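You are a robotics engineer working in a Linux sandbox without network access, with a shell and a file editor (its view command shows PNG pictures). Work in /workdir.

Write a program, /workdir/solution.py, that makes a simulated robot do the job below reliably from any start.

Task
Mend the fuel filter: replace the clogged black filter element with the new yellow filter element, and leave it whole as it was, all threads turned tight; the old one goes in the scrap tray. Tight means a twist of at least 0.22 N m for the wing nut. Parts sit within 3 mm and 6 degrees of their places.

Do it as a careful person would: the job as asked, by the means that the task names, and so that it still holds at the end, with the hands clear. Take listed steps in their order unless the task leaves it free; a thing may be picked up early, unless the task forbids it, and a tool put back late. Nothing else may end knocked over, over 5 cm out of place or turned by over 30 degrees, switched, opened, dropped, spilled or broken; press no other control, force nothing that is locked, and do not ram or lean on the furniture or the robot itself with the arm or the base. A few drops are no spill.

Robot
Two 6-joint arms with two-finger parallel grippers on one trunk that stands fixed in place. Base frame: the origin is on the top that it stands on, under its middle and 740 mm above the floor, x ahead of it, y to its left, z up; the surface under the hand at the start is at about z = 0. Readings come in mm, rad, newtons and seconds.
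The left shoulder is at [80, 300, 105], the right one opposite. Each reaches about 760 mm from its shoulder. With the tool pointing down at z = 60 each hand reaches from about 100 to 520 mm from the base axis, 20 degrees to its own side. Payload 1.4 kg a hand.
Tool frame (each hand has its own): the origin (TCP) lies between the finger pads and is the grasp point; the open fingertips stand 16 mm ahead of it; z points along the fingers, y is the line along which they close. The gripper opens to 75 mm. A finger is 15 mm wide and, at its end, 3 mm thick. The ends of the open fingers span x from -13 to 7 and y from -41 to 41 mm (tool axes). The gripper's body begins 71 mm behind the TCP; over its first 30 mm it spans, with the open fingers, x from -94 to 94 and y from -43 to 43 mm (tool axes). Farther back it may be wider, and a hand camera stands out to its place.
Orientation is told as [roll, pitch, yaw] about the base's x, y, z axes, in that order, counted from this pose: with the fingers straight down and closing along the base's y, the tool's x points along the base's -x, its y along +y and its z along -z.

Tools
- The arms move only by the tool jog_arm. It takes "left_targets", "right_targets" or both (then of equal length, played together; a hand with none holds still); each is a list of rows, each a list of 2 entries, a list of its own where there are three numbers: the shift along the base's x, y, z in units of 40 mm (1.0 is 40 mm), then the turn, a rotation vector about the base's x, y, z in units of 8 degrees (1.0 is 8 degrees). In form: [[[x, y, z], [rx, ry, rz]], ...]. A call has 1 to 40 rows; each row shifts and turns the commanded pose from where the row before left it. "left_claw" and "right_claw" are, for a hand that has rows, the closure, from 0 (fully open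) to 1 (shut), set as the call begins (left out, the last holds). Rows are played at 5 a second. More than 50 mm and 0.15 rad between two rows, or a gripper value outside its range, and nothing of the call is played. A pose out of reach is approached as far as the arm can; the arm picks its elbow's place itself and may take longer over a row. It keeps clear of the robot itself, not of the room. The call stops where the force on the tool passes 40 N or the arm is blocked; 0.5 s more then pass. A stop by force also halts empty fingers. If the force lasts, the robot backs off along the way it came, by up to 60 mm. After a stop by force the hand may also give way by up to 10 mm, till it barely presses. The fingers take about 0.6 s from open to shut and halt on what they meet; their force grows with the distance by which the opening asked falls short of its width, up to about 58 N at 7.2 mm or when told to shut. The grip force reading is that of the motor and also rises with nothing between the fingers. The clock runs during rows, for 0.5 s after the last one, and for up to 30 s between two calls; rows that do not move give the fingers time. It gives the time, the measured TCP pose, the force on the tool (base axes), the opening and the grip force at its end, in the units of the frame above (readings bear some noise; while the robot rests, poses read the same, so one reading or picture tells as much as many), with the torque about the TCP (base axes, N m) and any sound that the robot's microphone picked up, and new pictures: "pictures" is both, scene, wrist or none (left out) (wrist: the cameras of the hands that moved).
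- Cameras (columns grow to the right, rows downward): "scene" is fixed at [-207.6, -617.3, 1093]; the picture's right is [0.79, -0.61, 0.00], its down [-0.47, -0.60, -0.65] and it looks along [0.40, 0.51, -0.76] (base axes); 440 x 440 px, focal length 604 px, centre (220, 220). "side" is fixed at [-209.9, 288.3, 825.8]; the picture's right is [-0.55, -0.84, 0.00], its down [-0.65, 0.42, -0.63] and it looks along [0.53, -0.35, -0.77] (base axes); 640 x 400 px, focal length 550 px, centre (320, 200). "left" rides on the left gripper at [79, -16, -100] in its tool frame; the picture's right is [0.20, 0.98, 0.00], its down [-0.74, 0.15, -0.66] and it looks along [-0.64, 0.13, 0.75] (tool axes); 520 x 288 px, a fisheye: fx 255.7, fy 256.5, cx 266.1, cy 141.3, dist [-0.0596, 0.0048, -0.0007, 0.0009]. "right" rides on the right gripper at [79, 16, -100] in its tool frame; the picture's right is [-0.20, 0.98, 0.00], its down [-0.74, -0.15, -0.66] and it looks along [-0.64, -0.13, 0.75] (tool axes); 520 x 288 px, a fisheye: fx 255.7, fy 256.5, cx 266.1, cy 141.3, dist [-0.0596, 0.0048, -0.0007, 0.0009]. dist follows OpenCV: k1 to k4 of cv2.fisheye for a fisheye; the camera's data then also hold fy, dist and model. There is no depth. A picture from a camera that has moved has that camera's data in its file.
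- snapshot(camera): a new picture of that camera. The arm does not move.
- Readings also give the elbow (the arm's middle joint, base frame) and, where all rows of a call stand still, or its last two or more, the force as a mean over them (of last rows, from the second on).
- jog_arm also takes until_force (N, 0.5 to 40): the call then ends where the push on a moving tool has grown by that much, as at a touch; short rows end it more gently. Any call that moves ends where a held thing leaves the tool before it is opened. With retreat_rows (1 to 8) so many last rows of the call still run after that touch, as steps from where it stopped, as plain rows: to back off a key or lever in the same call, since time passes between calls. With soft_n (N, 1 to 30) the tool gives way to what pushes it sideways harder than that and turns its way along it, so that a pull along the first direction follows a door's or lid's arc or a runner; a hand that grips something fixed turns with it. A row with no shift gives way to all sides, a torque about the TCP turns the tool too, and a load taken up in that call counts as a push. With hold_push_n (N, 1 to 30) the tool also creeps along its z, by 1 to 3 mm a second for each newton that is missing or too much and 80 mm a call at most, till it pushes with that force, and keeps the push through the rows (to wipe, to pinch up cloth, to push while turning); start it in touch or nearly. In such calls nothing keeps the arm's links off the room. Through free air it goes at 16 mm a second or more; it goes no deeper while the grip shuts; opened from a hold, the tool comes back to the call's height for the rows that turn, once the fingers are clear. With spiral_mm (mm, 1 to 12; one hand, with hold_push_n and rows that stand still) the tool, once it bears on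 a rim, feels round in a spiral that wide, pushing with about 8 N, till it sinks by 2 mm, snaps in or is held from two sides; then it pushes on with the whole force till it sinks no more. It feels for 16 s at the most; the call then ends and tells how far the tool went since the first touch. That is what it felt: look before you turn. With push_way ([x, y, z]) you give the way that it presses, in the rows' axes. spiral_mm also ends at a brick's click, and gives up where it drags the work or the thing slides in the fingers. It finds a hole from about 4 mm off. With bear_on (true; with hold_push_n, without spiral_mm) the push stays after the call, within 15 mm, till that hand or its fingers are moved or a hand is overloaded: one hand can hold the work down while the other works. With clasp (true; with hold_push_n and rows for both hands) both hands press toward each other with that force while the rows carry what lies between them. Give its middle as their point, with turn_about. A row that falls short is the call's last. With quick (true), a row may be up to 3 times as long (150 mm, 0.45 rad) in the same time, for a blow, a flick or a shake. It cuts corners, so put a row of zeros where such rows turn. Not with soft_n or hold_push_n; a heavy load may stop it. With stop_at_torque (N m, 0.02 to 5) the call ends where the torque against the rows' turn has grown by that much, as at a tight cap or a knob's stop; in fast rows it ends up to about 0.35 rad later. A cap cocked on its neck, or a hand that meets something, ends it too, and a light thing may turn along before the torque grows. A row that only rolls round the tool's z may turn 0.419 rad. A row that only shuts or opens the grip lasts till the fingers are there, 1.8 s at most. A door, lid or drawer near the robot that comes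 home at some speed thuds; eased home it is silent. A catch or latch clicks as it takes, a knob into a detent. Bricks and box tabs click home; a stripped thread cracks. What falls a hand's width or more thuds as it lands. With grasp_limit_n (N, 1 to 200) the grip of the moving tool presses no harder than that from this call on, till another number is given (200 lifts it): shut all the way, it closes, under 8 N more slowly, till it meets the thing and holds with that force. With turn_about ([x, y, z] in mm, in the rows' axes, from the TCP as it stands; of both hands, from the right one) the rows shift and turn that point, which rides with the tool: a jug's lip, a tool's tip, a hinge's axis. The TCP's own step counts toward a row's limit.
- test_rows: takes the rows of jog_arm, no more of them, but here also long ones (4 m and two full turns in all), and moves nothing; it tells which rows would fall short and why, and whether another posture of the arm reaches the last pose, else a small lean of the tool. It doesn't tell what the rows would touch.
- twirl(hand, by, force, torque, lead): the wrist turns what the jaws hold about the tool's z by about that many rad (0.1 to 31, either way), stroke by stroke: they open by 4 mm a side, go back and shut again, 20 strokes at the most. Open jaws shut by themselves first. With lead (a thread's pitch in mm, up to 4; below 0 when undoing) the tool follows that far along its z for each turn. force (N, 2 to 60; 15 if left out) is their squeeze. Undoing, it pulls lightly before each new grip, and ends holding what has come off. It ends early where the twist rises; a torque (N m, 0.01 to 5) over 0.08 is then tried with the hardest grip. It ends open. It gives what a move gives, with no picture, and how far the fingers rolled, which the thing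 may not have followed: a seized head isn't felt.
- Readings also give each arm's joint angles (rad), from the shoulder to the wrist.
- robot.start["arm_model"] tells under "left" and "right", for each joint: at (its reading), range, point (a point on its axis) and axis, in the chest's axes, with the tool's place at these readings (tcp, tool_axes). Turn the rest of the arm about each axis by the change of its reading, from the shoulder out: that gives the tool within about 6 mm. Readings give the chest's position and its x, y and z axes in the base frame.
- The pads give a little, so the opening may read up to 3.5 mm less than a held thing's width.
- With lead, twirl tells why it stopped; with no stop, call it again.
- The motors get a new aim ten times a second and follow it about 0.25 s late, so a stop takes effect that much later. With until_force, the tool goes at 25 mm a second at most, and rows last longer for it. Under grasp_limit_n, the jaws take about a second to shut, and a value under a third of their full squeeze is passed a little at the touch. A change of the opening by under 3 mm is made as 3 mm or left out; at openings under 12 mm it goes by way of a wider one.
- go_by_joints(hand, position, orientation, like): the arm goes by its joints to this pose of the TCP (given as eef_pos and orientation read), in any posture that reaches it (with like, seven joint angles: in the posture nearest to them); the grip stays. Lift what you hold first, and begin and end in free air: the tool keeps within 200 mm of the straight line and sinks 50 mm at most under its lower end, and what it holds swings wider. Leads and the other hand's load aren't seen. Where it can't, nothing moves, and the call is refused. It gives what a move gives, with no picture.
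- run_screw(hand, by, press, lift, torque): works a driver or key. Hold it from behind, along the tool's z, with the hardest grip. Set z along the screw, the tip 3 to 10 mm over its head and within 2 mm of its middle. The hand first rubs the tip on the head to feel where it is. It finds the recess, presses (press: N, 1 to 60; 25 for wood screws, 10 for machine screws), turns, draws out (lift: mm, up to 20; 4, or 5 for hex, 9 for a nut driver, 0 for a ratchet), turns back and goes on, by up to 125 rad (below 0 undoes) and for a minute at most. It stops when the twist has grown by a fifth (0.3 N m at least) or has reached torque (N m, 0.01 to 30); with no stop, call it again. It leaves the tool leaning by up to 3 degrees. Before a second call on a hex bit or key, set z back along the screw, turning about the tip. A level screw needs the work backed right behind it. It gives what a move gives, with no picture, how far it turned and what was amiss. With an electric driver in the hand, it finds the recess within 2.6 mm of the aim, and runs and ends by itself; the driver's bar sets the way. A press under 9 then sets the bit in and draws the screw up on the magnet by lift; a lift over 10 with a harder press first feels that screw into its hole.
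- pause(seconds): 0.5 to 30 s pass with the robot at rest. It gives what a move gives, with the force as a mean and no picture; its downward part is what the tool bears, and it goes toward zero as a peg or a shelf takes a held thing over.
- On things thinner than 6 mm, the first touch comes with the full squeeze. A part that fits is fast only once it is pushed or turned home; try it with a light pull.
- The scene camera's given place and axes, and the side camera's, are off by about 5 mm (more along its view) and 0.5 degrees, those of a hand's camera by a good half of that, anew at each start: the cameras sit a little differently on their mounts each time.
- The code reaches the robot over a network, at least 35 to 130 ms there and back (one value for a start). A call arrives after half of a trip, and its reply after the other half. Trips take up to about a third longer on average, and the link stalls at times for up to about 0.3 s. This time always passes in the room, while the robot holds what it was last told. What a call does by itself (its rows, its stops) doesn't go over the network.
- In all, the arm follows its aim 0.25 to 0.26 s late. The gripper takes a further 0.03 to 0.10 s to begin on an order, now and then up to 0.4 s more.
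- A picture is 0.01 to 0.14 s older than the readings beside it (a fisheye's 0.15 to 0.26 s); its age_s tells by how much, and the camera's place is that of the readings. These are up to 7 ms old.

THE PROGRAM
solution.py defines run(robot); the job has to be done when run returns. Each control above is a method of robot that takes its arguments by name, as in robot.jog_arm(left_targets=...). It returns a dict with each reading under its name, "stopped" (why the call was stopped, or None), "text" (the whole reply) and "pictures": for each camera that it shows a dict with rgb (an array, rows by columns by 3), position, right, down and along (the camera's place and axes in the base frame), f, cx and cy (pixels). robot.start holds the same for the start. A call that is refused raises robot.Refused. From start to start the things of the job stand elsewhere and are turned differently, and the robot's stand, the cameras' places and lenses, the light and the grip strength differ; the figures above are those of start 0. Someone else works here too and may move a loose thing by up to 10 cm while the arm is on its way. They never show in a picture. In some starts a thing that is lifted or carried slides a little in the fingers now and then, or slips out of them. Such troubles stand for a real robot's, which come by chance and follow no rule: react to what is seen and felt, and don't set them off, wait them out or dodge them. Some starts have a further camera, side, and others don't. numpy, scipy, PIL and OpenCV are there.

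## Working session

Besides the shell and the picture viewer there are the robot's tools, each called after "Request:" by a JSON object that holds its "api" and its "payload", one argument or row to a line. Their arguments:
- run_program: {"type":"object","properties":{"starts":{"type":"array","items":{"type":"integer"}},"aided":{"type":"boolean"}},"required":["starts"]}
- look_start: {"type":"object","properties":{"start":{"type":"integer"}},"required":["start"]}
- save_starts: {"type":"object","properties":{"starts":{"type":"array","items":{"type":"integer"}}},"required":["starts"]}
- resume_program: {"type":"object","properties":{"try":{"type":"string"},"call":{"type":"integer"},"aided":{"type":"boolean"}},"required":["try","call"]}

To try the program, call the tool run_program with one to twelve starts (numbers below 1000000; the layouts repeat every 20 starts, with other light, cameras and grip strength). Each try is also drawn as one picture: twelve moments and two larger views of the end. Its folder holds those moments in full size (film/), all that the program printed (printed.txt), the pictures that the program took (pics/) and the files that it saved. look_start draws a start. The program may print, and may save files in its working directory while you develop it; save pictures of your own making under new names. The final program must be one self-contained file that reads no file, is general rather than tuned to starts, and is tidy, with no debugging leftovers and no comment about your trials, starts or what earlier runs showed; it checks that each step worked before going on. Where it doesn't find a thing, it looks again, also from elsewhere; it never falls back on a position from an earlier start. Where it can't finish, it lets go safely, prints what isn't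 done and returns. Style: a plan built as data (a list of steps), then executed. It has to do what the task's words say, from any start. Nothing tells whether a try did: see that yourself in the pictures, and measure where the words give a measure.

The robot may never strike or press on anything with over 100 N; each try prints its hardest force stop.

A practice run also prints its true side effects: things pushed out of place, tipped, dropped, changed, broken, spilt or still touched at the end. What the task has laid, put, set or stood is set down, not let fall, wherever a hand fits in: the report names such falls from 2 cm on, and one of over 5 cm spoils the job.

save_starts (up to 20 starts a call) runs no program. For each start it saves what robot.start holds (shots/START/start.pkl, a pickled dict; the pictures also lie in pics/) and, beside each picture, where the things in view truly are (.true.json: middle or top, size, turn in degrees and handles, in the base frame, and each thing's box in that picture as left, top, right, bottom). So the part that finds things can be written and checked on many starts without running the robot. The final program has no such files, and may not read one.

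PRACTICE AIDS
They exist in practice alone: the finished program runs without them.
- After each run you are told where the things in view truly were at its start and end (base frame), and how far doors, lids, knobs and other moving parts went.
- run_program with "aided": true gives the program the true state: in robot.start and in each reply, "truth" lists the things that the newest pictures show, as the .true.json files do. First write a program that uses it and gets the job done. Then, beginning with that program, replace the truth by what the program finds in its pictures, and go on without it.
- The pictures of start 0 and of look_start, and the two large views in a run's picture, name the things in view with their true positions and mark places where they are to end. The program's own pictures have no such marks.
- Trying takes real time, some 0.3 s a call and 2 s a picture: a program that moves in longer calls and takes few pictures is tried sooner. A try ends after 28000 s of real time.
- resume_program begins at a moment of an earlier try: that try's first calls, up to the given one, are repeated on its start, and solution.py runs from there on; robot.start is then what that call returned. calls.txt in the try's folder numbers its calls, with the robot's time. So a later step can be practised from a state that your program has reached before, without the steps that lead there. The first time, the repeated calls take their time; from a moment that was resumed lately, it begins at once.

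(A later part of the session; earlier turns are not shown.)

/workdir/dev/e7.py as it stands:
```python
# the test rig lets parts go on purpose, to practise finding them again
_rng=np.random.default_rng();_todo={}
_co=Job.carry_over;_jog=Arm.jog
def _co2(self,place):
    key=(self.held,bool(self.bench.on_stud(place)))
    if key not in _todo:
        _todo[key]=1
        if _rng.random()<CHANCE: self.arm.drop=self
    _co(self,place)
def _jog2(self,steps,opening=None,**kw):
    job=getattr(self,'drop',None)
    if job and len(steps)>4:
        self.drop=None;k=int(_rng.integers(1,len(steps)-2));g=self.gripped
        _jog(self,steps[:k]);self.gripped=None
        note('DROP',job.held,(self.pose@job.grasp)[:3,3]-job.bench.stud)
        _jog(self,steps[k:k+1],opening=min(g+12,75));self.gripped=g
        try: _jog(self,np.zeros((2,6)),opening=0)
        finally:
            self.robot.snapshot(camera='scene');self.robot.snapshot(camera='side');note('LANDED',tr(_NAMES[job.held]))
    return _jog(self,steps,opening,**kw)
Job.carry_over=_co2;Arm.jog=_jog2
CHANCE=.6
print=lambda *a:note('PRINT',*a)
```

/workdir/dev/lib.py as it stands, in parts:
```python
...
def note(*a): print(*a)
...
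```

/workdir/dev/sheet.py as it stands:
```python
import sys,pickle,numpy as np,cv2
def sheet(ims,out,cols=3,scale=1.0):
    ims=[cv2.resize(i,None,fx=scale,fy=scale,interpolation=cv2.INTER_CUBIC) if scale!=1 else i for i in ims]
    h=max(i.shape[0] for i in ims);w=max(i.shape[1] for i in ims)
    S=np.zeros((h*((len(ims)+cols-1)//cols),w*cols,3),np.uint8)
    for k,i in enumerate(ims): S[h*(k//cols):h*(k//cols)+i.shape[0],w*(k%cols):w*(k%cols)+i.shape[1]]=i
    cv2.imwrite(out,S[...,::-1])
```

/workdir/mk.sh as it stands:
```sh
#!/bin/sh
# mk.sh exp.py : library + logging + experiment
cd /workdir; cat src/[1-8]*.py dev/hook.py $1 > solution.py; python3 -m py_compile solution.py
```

```bash
cd /workdir && cat src/10_geom.py src/25_parts.py src/30_vision.py; cat dev/ed.py dev/o.sh
```

```text
"""Replace the element of a fuel filter.

The filter is a stack on one stud: element, spring, lid, washer, wing nut. The parts are found by
fitting their outlines to the pictures. The filter's bolted base serves as the reference from which
each arm learns how far its hand truly is from where it is read. Lengths are in mm, angles in rad.
"""
from collections import namedtuple

import cv2
import numpy as np
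from scipy.spatial import ConvexHull
from scipy.spatial.transform import Rotation

# ---------------------------------------------------------------------------------------- geometry

DEG = np.pi / 180
UP = np.array([0.0, 0.0, 1.0])
FINGERS_DOWN = np.diag([-1.0, 1.0, -1.0])
inv = np.linalg.inv
norm = np.linalg.norm


class Trouble(Exception):
    """A step could not be done."""


def turn(vector):
    return cv2.Rodrigues(np.asarray(vector, float))[0]


def turn_vector(matrix):
    return Rotation.from_matrix(matrix[:3, :3]).as_rotvec()


def frame(origin=(0, 0, 0), axes=None):
    pose = np.eye(4)
    pose[:3, 3] = origin
    if axes is not None:
        pose[:3, :3] = axes
    return pose


def upright(origin, yaw=0.0):
    return frame(origin, turn(yaw * UP))


def carry(pose, points):
    return np.asarray(points, float) @ pose[:3, :3].T + pose[:3, 3]


def raised(pose, height):
    return frame(height * UP) @ pose


def motion(step, pivot):
    """The rigid motion that turns about pivot by step[3:] and shifts by step[:3]."""
    axes = turn(step[3:])
    return frame(pivot - axes @ pivot + step[:3], axes)


def step_between(a, b):
    """The shift and turn that take pose a to pose b."""
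    return np.r_[b[:3, 3] - a[:3, 3], turn_vector(b[:3, :3] @ a[:3, :3].T)]


def wrapped(angle, period=2 * np.pi):
    return (angle + period / 2) % period - period / 2


def yaw_of(pose):
    return np.arctan2(pose[1, 0], pose[0, 0])


def tilt_of(pose):
    return np.arccos(np.clip(pose[2, 2], -1, 1))


def spread(*sigmas):
    return np.diag(np.square(np.maximum(sigmas, 1e-5)))


def wing(side):
    outline = [(8.3, 3.3), (13, 3), (21.1, 14), (18.7, 19.5), (16.3, 20.6), (11.5, 19.5), (8.3, 13.5)]
    corners = [(side * x, y, z) for y in (-1.87, 1.87) for x, z in outline]
    return Hull(corners, [(k + i, k + i + 1, n) for k in (0, 7) for i, n in enumerate((2, 9, 3, 3, 3, 4))])


def square(half, z, count):
    """The straight parts of a level square with round corners."""
    side = [(half, -48, 0), (half, 48, 0)]
    return Lines([segment(*carry(upright(z * UP, k * np.pi / 2), side), count) for k in range(4)])


CORNERS = ((1, 1), (-1, 1), (-1, -1), (1, -1))
STUD_TOP = 122.0
PITCH = 1.25
TRAY_FLOOR = 4.0
BASE = ([prism([(59.8 * a, 49.8 * b) for a, b in CORNERS], 0, 9.8, 30, with_foot=True)]
        + [prism(hexagon(48.4 * a, 38.6 * b, 7.15), 9.8, 15.4, 2) for a, b in CORNERS]
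        + [Lathe([(32.75, 9.8), (32.75, 44)], rings=[(29, 44)]),
           Lathe([(3.9, 44), (3.9, STUD_TOP)], plain=[0])]
        + [box((30 * side, -10, 15), (46 * side, 10, 35)) for side in (-1, 1)]
        + [box((46 * side, -6, 19), (60 * side, 6, 31)) for side in (-1, 1)])

# A shape stands on z = 0. period: the turn after which it looks the same (0 if it is round);
# paint: a coloured band round it (radius, from height, to height, range of hues or None for grey);
# seat: the height of its foot in the whole filter; bore: the height in it where the stud enters its hole;
# width: between the fingers; hold: how far over its foot the fingertips take it.
Kind = namedtuple("Kind", "shape radius height period paint seat bore width hold", defaults=[0, None, 0, 0, 0, 0])
OLD, NEW, SPRING, LID, WASHER, NUT = "old element", "new element", "spring", "lid", "washer", "wing nut"
TRAY, FILTER = "scrap tray", "filter"
ELEMENT = Kind([Lathe([(27, 0), (27, 2.9), (26.2, 2.9), (26.2, 47.1), (27, 47.1), (27, 50)],
                      rings=[(5.3, 50)], plain=[2, 3])], 27, 50, seat=18, width=54, hold=30)
KINDS = {
    OLD: ELEMENT,
    NEW: ELEMENT._replace(paint=(27, 8, 42, (25, 65))),
    SPRING: Kind([Lathe([(8.2, 0.8), (8.2, 15.2)], rings=[(6, 15.2)])], 9, 16, seat=68, width=17.5, hold=4),
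    LID: Kind([Lathe([(34, 0), (34, 3.7), (32.6, 3.7), (32.6, 34.7), (27.1, 44), (12.5, 45.1), (12.5, 57)],
                     rings=[(5, 57)], plain=[2])], 34, 57, seat=44, bore=42, width=24.8, hold=47),
    WASHER: Kind([Lathe([(11.2, 0), (11.2, 8)], rings=[(4.9, 8)])], 11.5, 8, seat=101, width=22.4, hold=2.5),
    NUT: Kind([Lathe([(8.75, 0), (8.75, 12.4)], rings=[(5.1, 12.4)]), wing(1), wing(-1)], 20.5, 21,
              period=np.pi, paint=(8, 3, 11, (25, 65)), seat=109.2, width=18, hold=3),
    TRAY: Kind([square(59, 30, 30), square(56.5, 2, 15)], 80, 30, period=np.pi / 2, paint=(25, 20, 30, None)),
}
KINDS[FILTER] = Kind(BASE + [Placed(KINDS[name].shape, frame(KINDS[name].seat * UP)) for name in (LID, WASHER)],
                     78, 130, period=np.pi, paint=(33, 15, 38, (-25, 26)))


def resting_height(name):
    """Where a part comes to rest when it is put on the stud: the nut stops at the start of the thread."""
    return 116.6 if name == NUT else KINDS[name].seat

# ------------------------------------------------------------------------------------------ vision

Fit = namedtuple("Fit", "pose step information score count")


class View:
    """One picture with the pose of its camera. screens lists the (shape, pose) of what blocks it."""

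    def __init__(self, picture, pose=None, screens=()):
        self.lens = picture
        self.pose = self.given_pose(picture) if pose is None else pose
        self.screens = list(screens)
        self.anchored = False
        self.rgb = cv2.GaussianBlur(picture["rgb"].astype(np.float32), (0, 0), 0.6)
        self.rgb *= 190 / max(np.percentile(self.rgb, 95), 60)
        self.slopes = [cv2.Scharr(self.rgb, -1, *order) / 32 for order in ((1, 0), (0, 1))]
        self.focal = np.array([picture["f"], picture.get("fy", picture["f"])])
        self.centre = np.array([picture["cx"], picture["cy"]]) - 0.5
        self.fisheye = picture.get("model") == "fisheye"

    @staticmethod
    def given_pose(picture):
        u, _, v = np.linalg.svd(np.array([picture["right"], picture["down"], picture["along"]]).T)
        return frame(picture["position"], u @ v)

    def pixels(self, points):
        p = (points - self.pose[:3, 3]) @ self.pose[:3, :3]
        if self.fisheye:
            off_axis = np.maximum(np.hypot(p[..., 0], p[..., 1]), 1e-9)
            angle = np.arctan2(off_axis, p[..., 2])
            scale = angle * np.polyval([*self.lens["dist"][::-1], 1], angle ** 2) / off_axis
        else:
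            scale = 1 / np.maximum(p[..., 2], 1)
        return self.centre + self.focal * p[..., :2] * scale[..., None]

    def contains(self, pixels):
        size = np.array(self.rgb.shape[1::-1])
        inside = ((pixels > 2) & (pixels < size - 3)).all(-1)
        return inside & (norm(pixels - self.centre, axis=-1) < 0.97 * self.focal[0]) if self.fisheye else inside

    def screened(self, points, screens=()):
        hidden = np.zeros(len(points), bool)
        for shape, pose in [*self.screens, *screens]:
            back = inv(pose)
            local, eye = carry(back, points), carry(back, self.pose[:3, 3])
            for solid in shape:
                hidden |= solid.hides(local, eye)
        return hidden

    @staticmethod
    def sample(image, pixels, method=cv2.INTER_LINEAR):
        return cv2.remap(image, np.clip(pixels, -9, 2000).astype(np.float32), None, method)

    def outline(self, shape, pose, screens=()):
        """The edge points of a shape that the camera can see: in space, in pixels, and their normals."""
        points, tangents = visible_edges(shape, carry(inv(pose), self.pose[:3, 3]))
        points, tangents = carry(pose, points), tangents @ pose[:3, :3].T
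        pixels = self.pixels(points)
        along = self.pixels(points + 0.1 * tangents) - pixels
        normals = along[:, ::-1] * [-1, 1] / (norm(along, axis=1, keepdims=True) + 1e-9)
        seen = self.contains(pixels) & ~self.screened(points, screens)
        return points[seen], pixels[seen], normals[seen]

    def contrast(self, pixels, normals, method=cv2.INTER_LINEAR):
        """How strong an edge with each point's normal is at that point's trial pixels."""
        gx, gy = (self.sample(s, pixels, method) for s in self.slopes)
        nx, ny = normals[:, None, :1], normals[:, None, 1:]
        across = np.sqrt(np.square(gx * nx + gy * ny).mean(-1))
        along = np.sqrt(np.square(gy * nx - gx * ny).mean(-1))
        return across, along

    def nearest_edges(self, pixels, normals, reach):
        """For each point, the distance along its normal to the likeliest edge, and a weight."""
        offsets = np.arange(-reach - 0.5, reach + 0.51, 0.5)
        g, along = self.contrast(pixels[:, None] + normals[:, None] * offsets[:, None], normals, cv2.INTER_CUBIC)
        peak = (g[:, 1:-1] >= g[:, :-2]) & (g[:, 1:-1] > g[:, 2:]) & (g > 1.3 * along)[:, 1:-1]
        best = (np.sqrt(g[:, 1:-1]) * peak * np.exp(-0.72 * (offsets[1:-1] / reach) ** 2)).argmax(1)
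        rows = np.arange(len(pixels))
        a, b, c = (g[rows, best + k] for k in range(3))
        found = peak[rows, best]
        fine = found * 0.25 * (a - c) / np.minimum(a - 2 * b + c, -1e-6)
        return offsets[best + 1] + fine, found * b * b / (b * b + 9)

    def level_edges(self, grid):
        """The edges on a level grid of points in space, as complex numbers of twice their direction."""
        pixels = self.pixels(grid)
        flat = self.sample(self.rgb, pixels)
        slope = (cv2.Scharr(flat, -1, 1, 0) + 1j * cv2.Scharr(flat, -1, 0, 1)) / 32
        pixel_step = np.sqrt(sum(np.square(np.gradient(pixels, axis=k)).sum(-1) for k in (0, 1)) / 2)
        field = (slope ** 2).mean(-1) / ((abs(slope) ** 2).mean(-1) + 16 * np.clip(pixel_step, 0.5, 1.5) ** 2)
        coarse = grid[::3, ::3]
        blocked = self.screened(coarse.reshape(-1, 3)).reshape(coarse.shape[:2]).astype(np.uint8)
        blocked = cv2.resize(cv2.dilate(blocked, None), grid.shape[1::-1], interpolation=cv2.INTER_NEAREST)
        return (field * self.contains(pixels) * (1 - blocked)).astype(np.complex64)

    def clutter(self, centre, radius):
        """The share of a disc on the table that shows edges."""
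        grid = level_grid(centre, radius, 1.0)
        return (abs(self.level_edges(grid)) > 0.6)[norm(grid - centre, axis=-1) < radius].mean()

    def votes(self, shape, grid, yaws):
        """How well a shape's level edges fit, for each yaw and each point of a level grid."""
        cell = grid[0, 1, 0] - grid[0, 0, 0]
        points, tangents = visible_edges(shape, 1e5 * UP)
        level = abs(tangents[:, 2]) < 0.1
        places, ways = (a[level, 0] + 1j * a[level, 1] for a in (points / cell, tangents))
        heights = np.round(points[level, 2])
        half = int(abs(places).max()) + 1
        votes = np.zeros((len(yaws), *grid.shape[:2]), np.float32)
        for z in np.unique(heights):
            field = self.level_edges(grid + z * UP)
            for vote, spin in zip(votes, np.exp(1j * np.asarray(yaws))):
                at = np.round(places[heights == z] * spin) + half * (1 + 1j)
                kernel = np.zeros((2 * half + 1, 2 * half + 1), np.complex64)
                np.add.at(kernel, (at.imag.astype(int), at.real.astype(int)), -(ways[heights == z] * spin) ** 2)
                vote += cv2.filter2D(field.real, -1, kernel.real) + cv2.filter2D(field.imag, -1, kernel.imag)
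        return votes / len(places)

    def hue_share(self, paint, pose):
        """The share of a painted band round an upright thing that shows its hue; None if it is hidden."""
        radius, low, high, hues = paint
        eye = carry(inv(pose), self.pose[:3, 3])
        a, z = np.meshgrid(np.arctan2(eye[1], eye[0]) + np.linspace(-1, 1, 15), np.linspace(low, high, 5))
        points = carry(pose, np.c_[radius * np.cos(a.ravel()), radius * np.sin(a.ravel()), z.ravel()])
        pixels = self.pixels(points)
        seen = self.contains(pixels) & ~self.screened(points)
        if seen.mean() < 0.3:
            return None
        hue, saturation, _ = cv2.cvtColor(self.sample(self.rgb, pixels[seen, None]), cv2.COLOR_RGB2HSV).T
        if hues is None:
            return (saturation < 0.33).mean()
        return (((hue - hues[0]) % 360 < hues[1] - hues[0]) & (saturation > 0.43)).mean()

    def refine(self, shape, pose, prior, pivot, screens, step, reaches):
        stiffness = inv(prior)
        for reach in reaches:
            points, pixels, normals = self.outline(shape, motion(step, pivot) @ pose, screens)
            if len(points) < 12:
                return Fit(pose, np.zeros(6), np.zeros((6, 6)), 0.0, 0)
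            gap, weight = self.nearest_edges(pixels, normals, reach)
            pull = np.stack([((self.pixels(points + 0.01 * e) - pixels) * normals).sum(1) * 100
                             for e in np.eye(3)], 1)
            slope = np.c_[pull, np.cross(points - pivot - step[:3], pull)]
            change = np.zeros(6)
            for _ in range(4):
                trust = 2 * weight / (1 + ((gap - slope @ change) / max(0.35, reach / 5)) ** 2)
                information = slope.T @ (slope * trust[:, None])
                change = np.linalg.solve(information + stiffness, slope.T @ (trust * gap) - stiffness @ step)
            step = step + change
        score = (weight * np.exp(-2 * (gap - slope @ change) ** 2)).mean()
        return Fit(motion(step, pivot) @ pose, step, information, score, len(points))

    def fit(self, shape, pose, prior, pivot=None, screens=(), tries=3):
        """Fit a shape to the picture, starting from a pose whose error has the covariance prior."""
        pivot = pose[:3, 3] if pivot is None else pivot
        points, pixels, normals = self.outline(shape, pose, screens)
        if len(points) < 12:
            return Fit(pose, np.zeros(6), np.zeros((6, 6)), 0.0, 0)
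        middle = points.mean(0)
        pull = (self.pixels(middle + np.eye(3)) - self.pixels(middle)).T
        slope = np.c_[pull, np.cross(middle - pivot, pull)]
        blur = slope @ prior @ slope.T + 0.05 * np.eye(2)
        span = int(min(3.5 * np.sqrt(blur.diagonal().max()), 40))
        grid = np.mgrid[-span:span + 1, -span:span + 1].reshape(2, -1).T
        rarity = (grid @ inv(blur) * grid).sum(1)
        grid, rarity = grid[rarity < 13], rarity[rarity < 13]
        few = slice(None, None, 1 + len(points) // 200)
        across, along = self.contrast(pixels[few, None] + grid, normals[few])
        edge = np.maximum(across - along, 0)
        merit = (edge / (edge + 4)).mean(0) - 0.003 * rarity
        fits = []
        while len(fits) < tries and merit.max() > 0:
            shift = grid[merit.argmax()]
            merit[(norm(grid - shift, axis=1) < 4) | (merit < 0.75 * merit.max())] = 0
            start = prior @ slope.T @ inv(blur) @ shift
            reaches = (6, 5, 4, 3, 3, 2, 2, 1.5, 1.5) if span > 12 else (3, 2, 2, 1.5, 1.5)
            fits.append(self.refine(shape, pose, prior, pivot, screens, start, reaches))
        if not fits:
            return Fit(pose, np.zeros(6), np.zeros((6, 6)), 0.0, len(points))
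        return max(fits, key=lambda f: f.score - 0.003 * f.step @ inv(prior) @ f.step)

    def match(self, kind, pose, prior):
        """Fit a thing; a wrong colour spoils the score."""
        fit = self.fit(kind.shape, pose, prior)
        share = kind.paint and self.hue_share(kind.paint, fit.pose)
        return fit if share is None or share > 0.25 else fit._replace(score=0.0)


def level_grid(centre, span, cell):
    steps = np.arange(-span, span + cell / 2, cell)
    return np.stack(np.meshgrid(steps + centre[0], steps + centre[1], [0.0]), -1)[:, :, 0]


def search(views, kind, centre, span, slack, taken=()):
    """Where a thing stands on the table, by several views that agree within slack mm; None if it is not seen.
    taken lists circles (centre, radius) where it is not."""
    cell = 2.0 if kind.radius > 25 else 1.25
    grid = level_grid(centre, span, cell)
    yaws = np.arange(0, kind.period or 0.01, 6 / kind.radius)
    window = np.ones((2 * round(slack / cell) + 1,) * 2)
    votes = sum(np.array([cv2.dilate(v, window) + 0.2 * v for v in view.votes(kind.shape, grid, yaws)]).clip(0) ** 2
                for view in views)
    merit = votes.max(0)
    for place, radius in taken:
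        merit[norm(grid[..., :2] - place[:2], axis=-1) < radius] = 0
    whole = len(visible_edges(kind.shape, np.array([400.0, 300.0, 500.0]))[0])
    best, most = None, 0.0
    for _ in range(5):
        row, column = np.unravel_index(merit.argmax(), merit.shape)
        guess = upright(grid[row, column], yaws[votes[:, row, column].argmax()])
        merit[norm(grid - guess[:3, 3], axis=-1) < kind.radius] = 0
        fits = [view.match(kind, guess, spread(slack, slack, 1, 0, 0, 4 / kind.radius)) for view in views]
        fits.sort(key=lambda f: f.score * np.sqrt(f.count))
        evidence = sum(max(f.score - 0.35, 0) * min(f.count / whole, 1) ** 2 for f in fits)
        evidence and note('   cand', guess[:2, 3], '%.2f' % evidence, np.array([f.score for f in fits]))  #D
        if evidence > max(most, 0.08):
            best, most = upright(fits[-1].pose[:3, 3] * [1, 1, 0], yaw_of(fits[-1].pose)), evidence
    return best
def sub(f,a,b):
    s=open(f).read(); assert s.count(a)==1,(f,s.count(a),a); open(f,'w').write(s.replace(a,b))
def meth(f,name,new):
    """replace a method (up to the next def/comment of the same depth)"""
    import re
    s=open(f).read(); i=s.index('    def '+name+'(')
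    m=re.search(r'\n(    def |    @|    # ----|\n[^ \n])',s[i+10:]); j=i+10+m.start() if m else len(s)
    open(f,'w').write(s[:i]+new.strip('\n')+'\n'+s[j:])
G,SH,P,V,A,B,J,PL=['src/%s.py'%n for n in('10_geom','20_shapes','25_parts','30_vision','40_arm','50_bench','60_job','70_plan')]
#!/bin/sh
# o.sh run frompattern [exclude]
awk "/$2/{p=1}p" /workdir/runs/$1/out.txt | grep -v '^ ' | grep -Ev "${3:- self }" | sed 's/  */ /g' | cut -c1-${4:-210}
```

```bash
cd /workdir && sed -i '$d' dev/e7.py && tail -3 dev/e7.py && ./mk.sh dev/e7.py && python3 -c "
import os; os.chdir('/tmp'); import importlib.util as u
s=u.spec_from_file_location('s','/workdir/solution.py'); m=u.module_from_spec(s); s.loader.exec_module(m); m.note('x'); print('ok')"; cat dev/lib.py
```

```text
    return _jog(self,steps,opening,**kw)
Job.carry_over=_co2;Arm.jog=_jog2
CHANCE=.6
ok
import glob,pickle,sys,os
exec(''.join(open(f).read() for f in sorted(glob.glob('/workdir/src/[1-8]*.py'))))
sys.path.insert(0,'/workdir/dev')
from sheet import sheet
np.set_printoptions(precision=2,suppress=True,linewidth=200)
def load(run):
    d=pickle.load(open(f'/workdir/runs/{run}/log.pkl','rb'))
    for k,kw,r in d['log']:
        for p in r['pictures'].values(): p['rgb']=cv2.imdecode(p['rgb'],1)
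    return d
def pic(d,call,fish=True):
    if call is None: return d['start']['pictures']['scene']
    return [p for p in d['log'][call][2]['pictures'].values() if ('dist' in p)==fish][0]
def draw(rgb,us,box=(150,0,400,190),k=2.4,label=''):
    im=cv2.resize(rgb[box[1]:box[3],box[0]:box[2]],None,fx=k,fy=k,interpolation=cv2.INTER_CUBIC)
    im=np.clip(im*max(1,220/np.percentile(im,98)),0,255).astype(np.uint8)
    for u,col in zip(us,[(255,0,255),(0,255,255),(0,255,0),(255,128,0)]*5):
        for p in (u-box[:2]+.5)*k-.5: cv2.circle(im,(int(round(p[0])),int(round(p[1]))),1 if k>3 else 0,col,-1)
    cv2.putText(im,label,(4,14),0,.5,(0,0,0),3);cv2.putText(im,label,(4,14),0,.5,(255,255,0),1)
    return im
def over(d,call,fits=True,**kw):
    best={}
    for f in d['fits']:
        if f['call']==call and f['score']>=best.get(f['name'],{'score':-1})['score']: best[f['name']]=f
    p=list(d['log'][call][2]['pictures'].values())[0]
    return draw(p['rgb'],[f['px'] for f in best.values()] if fits else [],label=f'{call+1} '+' '.join('%s %.2f'%(k,f['score']) for k,f in best.items()),**kw)
def calls(d): return [i for i,(k,kw,r) in enumerate(d['log']) if r['pictures']]
def dg(s): return np.r_[s[:3], s[3:] / DEG]
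def note(*a): print(*a)
def off(*a): return ''
def tr(*a): return ''
class Done(Exception): pass
class Replay:
    """feeds a log's replies back, so that the program's state at a call can be examined"""
    class Refused(Exception): pass
    def __init__(s,d,upto=None): s.start=d['start'];s.log=[l for l in d['log'][:upto] if l[0]!='test_rows'];s.i=0
    def __getattr__(s,k):
        def call(**kw):
            if k=='test_rows': return {'text':''}
            if s.i>=len(s.log): raise Done
            assert s.log[s.i][0]==k,(s.i,k);s.i+=1;return {'text':'',**s.log[s.i-1][2]}
        return call
def replay(run,upto=None,steps=99):
    global note
    keep=note;note=lambda *a:None
    job=Job(Replay(load(run),upto))
    try:
        for st in PLAN[:steps]: attempt(job,st)
    except Done: pass
    note=keep;return job
```

Request:
{"api": "run_program", "payload": {
  "starts": [11,0,2,4],
  "aided": true
}}

```text
start 11: the program ran to its end; ended at 1565 s after 635 calls; force stops 0; side effects: none; picture: runs/021_start11/film.png
truly, at the start (base frame, mm): yellow filter element middle [284.0, 160.0, 25.0], turned -119.0 degrees; filter lid middle [290.0, -50.0, 73.0], turned -88.0 degrees; nylon sealing washer middle [290.0, -50.0, 105.0], turned -88.0 degrees; wing nut middle [290.0, -50.0, 120.0], turned -88.0 degrees; scrap top [382.0, -183.0, 4.0], turned -76.0 degrees; pump barrel middle [376.0, -315.0, 36.0], turned -88.0 degrees; pump barrel middle [331.0, -316.0, 36.0], turned -88.0 degrees; delivery valve middle [377.0, -371.0, 23.0], turned -88.0 degrees; pump barrel middle [286.0, -317.0, 36.0], turned -88.0 degrees; delivery valve middle [332.0, -372.0, 23.0], turned -88.0 degrees; parts board middle [310.0, -395.0, 22.0],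 turned -88.0 degrees; copper washer middle [379.0, -423.0, 21.0], turned -88.0 degrees; scrap tray middle [382.0, -183.0, 15.0], turned -76.0 degrees; delivery valve middle [287.0, -373.0, 23.0], turned -88.0 degrees; copper washer middle [334.0, -424.0, 21.0], turned -88.0 degrees; pump barrel middle [241.0, -319.0, 36.0], turned -88.0 degrees
truly, at the end (base frame, mm): yellow filter element middle [320.0, 109.0, 27.0], turned 125.0 degrees; element spring middle [232.0, 119.0, 8.0], turned -45.0 degrees; filter lid middle [185.0, 36.0, 29.0], turned -100.0 degrees; wing nut middle [234.0, -65.0, 9.0], turned -104.0 degrees; clogged black filter element middle [378.0, -181.0, 29.0], turned -116.0 degrees; scrap top [382.0, -183.0, 4.0], turned -76.0 degrees; pump barrel middle [286.0, -317.0, 36.0], turned -88.0 degrees; pump barrel middle [241.0, -319.0, 36.0], turned -88.0 degrees; pump barrel middle [331.0, -316.0, 36.0], turned -88.0 degrees; delivery valve middle [287.0, -373.0, 23.0], turned -88.0 degrees; delivery valve middle [242.0, -375.0, 23.0], turned -88.0 degrees; parts board middle [310.0, -395.0, 22.0], turned -88.0 degrees; delivery valve middle [332.0, -372.0, 23.0], turned -88.0 degrees; pump barrel middle [376.0, -315.0, 36.0], turned -88.0 degrees; copper washer middle [289.0, -425.0, 21.0], turned -88.0 degrees; copper washer middle [244.0, -426.0, 21.0], turned -88.0 degrees
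Trouble in 'lay the wing nut aside': a part slipped out of the fingers
Trouble in 'lay the washer aside': a part slipped out of the fingers
Trouble in 'lay the lid aside': a part slipped out of the fingers
Trouble in 'put the new element on the stud': a part slipped out of the fingers
Trouble in 'put the new element on the stud': the new element is nowhere to be seen
Trouble in 'put the new element on the stud': the new element is nowhere to be seen
Trouble in 'put the new element on the stud': the new element is nowhere to be seen
Trouble in 'put the new element on the stud': the new element is nowhere to be seen
Not done: put the new element on the stud; put the spring on the stud; put the lid on the stud; put the washer on the stud; put the wing nut on the stud; turn the wing nut tight; take the hands away

start 0: the program ran to its end; ended at 1313 s after 456 calls; force stops 0; side effects: none; picture: runs/021_start0/film.png
truly, at the start (base frame, mm): yellow filter element middle [287.0, 200.0, 25.0], turned -48.0 degrees; filter lid middle [248.0, 41.0, 73.0], turned -87.0 degrees; nylon sealing washer middle [248.0, 41.0, 105.0], turned -87.0 degrees; wing nut middle [248.0, 41.0, 120.0], turned -87.0 degrees; scrap top [290.0, -111.0, 4.0], turned -75.0 degrees; delivery valve middle [340.0, -279.0, 23.0], turned -87.0 degrees; copper washer middle [342.0, -330.0, 21.0], turned -87.0 degrees; pump barrel middle [337.0, -223.0, 36.0], turned -87.0 degrees; valve spring middle [344.0, -380.0, 22.0], turned -87.0 degrees; delivery valve middle [295.0, -281.0, 23.0], turned -87.0 degrees; copper washer middle [297.0, -333.0, 21.0], turned -87.0 degrees; pump barrel middle [292.0, -225.0, 36.0], turned -87.0 degrees; valve spring middle [300.0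, -382.0, 22.0], turned -87.0 degrees; parts board middle [273.0, -304.0, 22.0], turned -87.0 degrees; delivery valve middle [250.0, -283.0, 23.0], turned -87.0 degrees; copper washer middle [252.0, -335.0, 21.0], turned -87.0 degrees
truly, at the end (base frame, mm): yellow filter element middle [287.0, 200.0, 25.0], turned -48.0 degrees; filter lid middle [248.0, 41.0, 73.0], turned -87.0 degrees; nylon sealing washer middle [248.0, 41.0, 105.0], turned -87.0 degrees; wing nut middle [204.0, 124.0, 8.0], turned 155.0 degrees; scrap top [290.0, -111.0, 4.0], turned -75.0 degrees; copper washer middle [252.0, -335.0, 21.0], turned -87.0 degrees; copper washer middle [297.0, -333.0, 21.0], turned -87.0 degrees; valve spring middle [255.0, -385.0, 22.0], turned -87.0 degrees; valve spring middle [300.0, -382.0, 22.0], turned -87.0 degrees; copper washer middle [207.0, -337.0, 21.0], turned -87.0 degrees; delivery valve middle [250.0, -283.0, 23.0], turned -87.0 degrees; delivery valve middle [295.0, -281.0, 23.0], turned -87.0 degrees; valve spring middle [210.0, -387.0, 22.0], turned -87.0 degrees; parts board middle [273.0, -304.0, 22.0], turned -87.0 degrees; copper washer middle [342.0, -330.0, 21.0], turned -87.0 degrees; delivery valve middle [205.0, -285.0, 23.0], turned -87.0 degrees
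Trouble in 'lay the wing nut aside': a part slipped out of the fingers
Trouble in 'lay the wing nut aside': the wing nut is nowhere to be seen
Trouble in 'lay the wing nut aside': the wing nut is nowhere to be seen
Trouble in 'lay the wing nut aside': the wing nut is nowhere to be seen
Trouble in 'lay the wing nut aside': the wing nut is nowhere to be seen
Not done: lay the wing nut aside; lay the washer aside; lay the lid aside; lay the spring aside; put the old element in the scrap tray; put the new element on the stud; put the spring on the stud; put the lid on the stud; put the washer on the stud; put the wing nut on the stud; turn the wing nut tight; take the hands away

start 2: the program ran to its end; ended at 925 s after 404 calls; force stops 0; side effects: none; picture: runs/021_start2/film.png
truly, at the start (base frame, mm): yellow filter element middle [165.0, 116.0, 25.0], turned 23.0 degrees; filter lid middle [248.0, -26.0, 73.0], turned -86.0 degrees; nylon sealing washer middle [248.0, -26.0, 105.0], turned -86.0 degrees; wing nut middle [248.0, -26.0, 120.0], turned -86.0 degrees; scrap top [231.0, -180.0, 4.0], turned -74.0 degrees; pump barrel middle [345.0, -286.0, 36.0], turned -86.0 degrees; delivery valve middle [349.0, -342.0, 23.0], turned -86.0 degrees; pump barrel middle [300.0, -290.0, 36.0], turned -86.0 degrees; delivery valve middle [304.0, -345.0, 23.0], turned -86.0 degrees; copper washer middle [352.0, -394.0, 21.0], turned -86.0 degrees; pump barrel middle [255.0, -293.0, 36.0], turned -86.0 degrees; parts board middle [283.0, -369.0, 22.0], turned -86.0 degrees; copper washer middle [307.0, -397.0, 21.0], turned -86.0 degrees; delivery valve middle [259.0, -349.0, 23.0], turned -86.0 degrees; valve spring middle [356.0, -444.0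, 22.0], turned -86.0 degrees; copper washer middle [263.0, -401.0, 21.0], turned -86.0 degrees
truly, at the end (base frame, mm): yellow filter element middle [228.0, 133.0, 27.0], turned 28.0 degrees; element spring middle [143.0, -12.0, 8.0], turned -99.0 degrees; filter lid middle [247.0, 243.0, 29.0], turned -116.0 degrees; nylon sealing washer middle [244.0, 71.0, 4.0], turned -54.0 degrees; wing nut middle [181.0, 93.0, 9.0], turned 26.0 degrees; clogged black filter element middle [237.0, -117.0, 55.0], turned -97.0 degrees; scrap top [231.0, -180.0, 4.0], turned -74.0 degrees; pump barrel middle [255.0, -293.0, 36.0], turned -86.0 degrees; pump barrel middle [300.0, -290.0, 36.0], turned -86.0 degrees; delivery valve middle [259.0, -349.0, 23.0], turned -86.0 degrees; pump barrel middle [210.0, -296.0, 36.0], turned -86.0 degrees; delivery valve middle [304.0, -345.0, 23.0], turned -86.0 degrees; copper washer middle [263.0, -401.0, 21.0], turned -86.0 degrees; parts board middle [283.0, -369.0, 22.0], turned -86.0 degrees; delivery valve middle [214.0, -352.0, 23.0], turned -86.0 degrees; copper washer middle [307.0, -397.0, 21.0], turned -86.0 degrees
Trouble in 'lay the wing nut aside': a part slipped out of the fingers
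Trouble in 'lay the lid aside': a part slipped out of the fingers
Trouble in 'put the old element in the scrap tray': a part slipped out of the fingers
Trouble in 'put the new element on the stud': a part slipped out of the fingers
Trouble in 'put the new element on the stud': no hand gets at the new element
Trouble in 'put the new element on the stud': no hand gets at the new element
Trouble in 'put the new element on the stud': no hand gets at the new element
Trouble in 'put the new element on the stud': no hand gets at the new element
Not done: put the new element on the stud; put the spring on the stud; put the lid on the stud; put the washer on the stud; put the wing nut on the stud; turn the wing nut tight; take the hands away

start 4: the program ran to its end; ended at 1337 s after 531 calls; force stops 0; side effects: none; picture: runs/021_start4/film.png
truly, at the start (base frame, mm): yellow filter element middle [110.0, 72.0, 25.0], turned 169.0 degrees; filter lid middle [245.0, -82.0, 73.0], turned -83.0 degrees; nylon sealing washer middle [245.0, -82.0, 105.0], turned -83.0 degrees; wing nut middle [245.0, -82.0, 120.0], turned -83.0 degrees; scrap top [244.0, -248.0, 4.0], turned -81.0 degrees; pump barrel middle [353.0, -339.0, 36.0], turned -83.0 degrees; pump barrel middle [308.0, -344.0, 36.0], turned -83.0 degrees; delivery valve middle [359.0, -394.0, 23.0], turned -83.0 degrees; pump barrel middle [263.0, -349.0, 36.0], turned -83.0 degrees; delivery valve middle [314.0, -399.0, 23.0], turned -83.0 degrees; copper washer middle [365.0, -446.0, 21.0], turned -83.0 degrees; parts board middle [295.0, -424.0, 22.0], turned -83.0 degrees; scrap tray middle [244.0, -248.0, 15.0], turned -81.0 degrees; delivery valve middle [270.0, -405.0, 23.0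], turned -83.0 degrees; copper washer middle [320.0, -451.0, 21.0], turned -83.0 degrees; pump barrel middle [219.0, -354.0, 36.0], turned -83.0 degrees
truly, at the end (base frame, mm): yellow filter element middle [110.0, 72.0, 25.0], turned 169.0 degrees; element spring middle [245.0, -82.0, 76.0], turned -83.0 degrees; filter lid middle [239.0, 31.0, 29.0], turned 34.0 degrees; nylon sealing washer middle [175.0, -80.0, 4.0], turned -70.0 degrees; wing nut middle [225.0, -5.0, 10.0], turned 90.0 degrees; clogged black filter element middle [245.0, -82.0, 43.0], turned -83.0 degrees; scrap top [244.0, -248.0, 4.0], turned -81.0 degrees; pump barrel middle [263.0, -349.0, 36.0], turned -83.0 degrees; pump barrel middle [308.0, -344.0, 36.0], turned -83.0 degrees; pump barrel middle [219.0, -354.0, 36.0], turned -83.0 degrees; pump barrel middle [353.0, -339.0, 36.0], turned -83.0 degrees; delivery valve middle [270.0, -405.0, 23.0], turned -83.0 degrees; delivery valve middle [314.0, -399.0, 23.0], turned -83.0 degrees; delivery valve middle [225.0, -410.0, 23.0], turned -83.0 degrees; parts board middle [295.0, -424.0, 22.0], turned -83.0 degrees; copper washer middle [276.0, -456.0, 21.0], turned -83.0 degrees
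Trouble in 'lay the wing nut aside': a part slipped out of the fingers
Trouble in 'lay the washer aside': a part slipped out of the fingers
Trouble in 'lay the lid aside': a part slipped out of the fingers
Trouble in 'lay the lid aside': the lid is nowhere to be seen
Trouble in 'lay the lid aside': the lid is nowhere to be seen
Trouble in 'lay the lid aside': the lid is nowhere to be seen
Trouble in 'lay the lid aside': the lid is nowhere to be seen
Not done: lay the lid aside; lay the spring aside; put the old element in the scrap tray; put the new element on the stud; put the spring on the stud; put the lid on the stud; put the washer on the stud; put the wing nut on the stud; turn the wing nut tight; take the hands away
```

```bash
cd /workdir && for s in 11 0 2 4; do echo == $s; grep -E "DROP|LANDED|TROUBLE|locate" runs/021_start$s/out.txt | cut -c1-150; done; ./mk.sh
```

```text
== 11
[39]   locate scrap tray err [-0.9  0.4  0. ] tilt 0/None
[41]   locate new element err [-1.6 -0.5  0. ] tilt 0/0
[157] DROP wing nut [-74.93 -11.37  92.93]
[161] LANDED ([234.0, -65.0, 9.0], -104.0, 88)
[161] TROUBLE a part slipped out of the fingers
[174]   locate wing nut False
[187]   locate wing nut False
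[208]   locate wing nut False
[232]   locate wing nut err [-1.3 -2.1  1.5] tilt 0/88
[240] DROP washer [ -2.2   51.94 109.16]
[244] LANDED ([253.0, 135.0, 4.0], 47.0, 180)
[244] TROUBLE a part slipped out of the fingers
[257]   locate washer err [-1.9  1.1  0. ] tilt 0/180
[272] DROP lid [-94.32  71.21  76.39]
[276] LANDED ([185.0, 36.0, 29.0], -100.0, 0)
[276] TROUBLE a part slipped out of the fingers
[289]   locate lid err [-0.6  0.3 -0.5] tilt 0/0
[341] DROP new element [ -0.03  55.21 131.83]
[345] LANDED ([320.0, 109.0, 27.0], 125.0, 90)
[345] TROUBLE a part slipped out of the fingers
[359]   locate new element False
[372]   locate new element False
[393]   locate new element False
[417]   locate new element False
[417] TROUBLE the new element is nowhere to be seen
[431]   locate new element False
[444]   locate new element False
[465]   locate new element False
[489]   locate new element False
[489] TROUBLE the new element is nowhere to be seen
[503]   locate new element False
[516]   locate new element False
[537]   locate new element False
[561]   locate new element False
[561] TROUBLE the new element is nowhere to be seen
[575]   locate new element False
[588]   locate new element False
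[609]   locate new element False
[633]   locate new element False
[633] TROUBLE the new element is nowhere to be seen
== 0
[39]   locate scrap tray err [-2.3  2.2  0. ] tilt 0/None
[41]   locate new element err [-0.6  1.9  0. ] tilt 0/0
[157] DROP wing nut [-65.74  57.93  74.35]
[161] LANDED ([204.0, 124.0, 8.0], 155.0, 127)
[161] TROUBLE a part slipped out of the fingers
[174]   locate wing nut False
[185]   locate wing nut False
[209]   locate wing nut False
[233]   locate wing nut False
[233] TROUBLE the wing nut is nowhere to be seen
[247]   locate wing nut False
[258]   locate wing nut False
[282]   locate wing nut False
[306]   locate wing nut False
[306] TROUBLE the wing nut is nowhere to be seen
[320]   locate wing nut False
[331]   locate wing nut False
[355]   locate wing nut False
[379]   locate wing nut False
[379] TROUBLE the wing nut is nowhere to be seen
[393]   locate wing nut False
[406]   locate wing nut False
[430]   locate wing nut False
[454]   locate wing nut False
[454] TROUBLE the wing nut is nowhere to be seen
== 2
[41]   locate scrap tray err [-2.3 -3.9  0. ] tilt 0/None
[43]   locate new element err [ 0.2 -0.4  0. ] tilt 0/0
[170] DROP wing nut [ -5.96  47.5  113.05]
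[174] LANDED ([181.0, 93.0, 9.0], 26.0, 90)
[174] TROUBLE a part slipped out of the fingers
[188]   locate wing nut False
[201]   locate wing nut False
[225]   locate wing nut err [6.1 2.4 1.5] tilt 0/90
[254] DROP lid [-3.61 69.61 91.67]
[258] LANDED ([247.0, 243.0, 29.0], -116.0, 0)
[258] TROUBLE a part slipped out of the fingers
[271]   locate lid False
[284]   locate lid False
[308]   locate lid err [ 0.1  0.3 -0.5] tilt 0/0
[342] DROP old element [-10.52 -88.03  76.49]
[346] LANDED ([237.0, -117.0, 55.0], -97.0, 0)
[346] TROUBLE a part slipped out of the fingers
[359]   locate old element err [ 15.9 -15.9 -30. ] tilt 0/0
[376] DROP new element [ -8.04  16.45 134.16]
[380] LANDED ([228.0, 133.0, 27.0], 28.0, 90)
[380] TROUBLE a part slipped out of the fingers
[395]   locate new element err [  18.3 -232.3   -2. ] tilt 0/90
[396] TROUBLE no hand gets at the new element
[398] TROUBLE no hand gets at the new element
[400] TROUBLE no hand gets at the new element
[402] TROUBLE no hand gets at the new element
== 4
[39]   locate scrap tray err [4.2 1.9 0. ] tilt 0/None
[41]   locate new element err [2.6 1.  0. ] tilt 0/0
[167] DROP wing nut [-20.4   80.84  76.46]
[171] LANDED ([228.0, 1.0, 10.0], 74.0, 0)
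[171] TROUBLE a part slipped out of the fingers
[185]   locate wing nut err [-1.9  1.6  0.5] tilt 0/0
[199] DROP washer [-68.71   0.56 110.52]
[203] LANDED ([175.0, -80.0, 4.0], -70.0, 0)
[203] TROUBLE a part slipped out of the fingers
[216]   locate washer err [-1.8  2.   0. ] tilt 0/0
[225] DROP lid [  1.45 160.02  74.74]
[229] LANDED ([239.0, 31.0, 29.0], 34.0, 137)
[229] TROUBLE a part slipped out of the fingers
[243]   locate lid False
[256]   locate lid False
[280]   locate lid False
[304]   locate lid False
[304] TROUBLE the lid is nowhere to be seen
[318]   locate lid False
[331]   locate lid False
[355]   locate lid False
[379]   locate lid False
[379] TROUBLE the lid is nowhere to be seen
[393]   locate lid False
[406]   locate lid False
[430]   locate lid False
[454]   locate lid False
[454] TROUBLE the lid is nowhere to be seen
[468]   locate lid False
[481]   locate lid False
[505]   locate lid False
[529]   locate lid False
[529] TROUBLE the lid is nowhere to be seen
```

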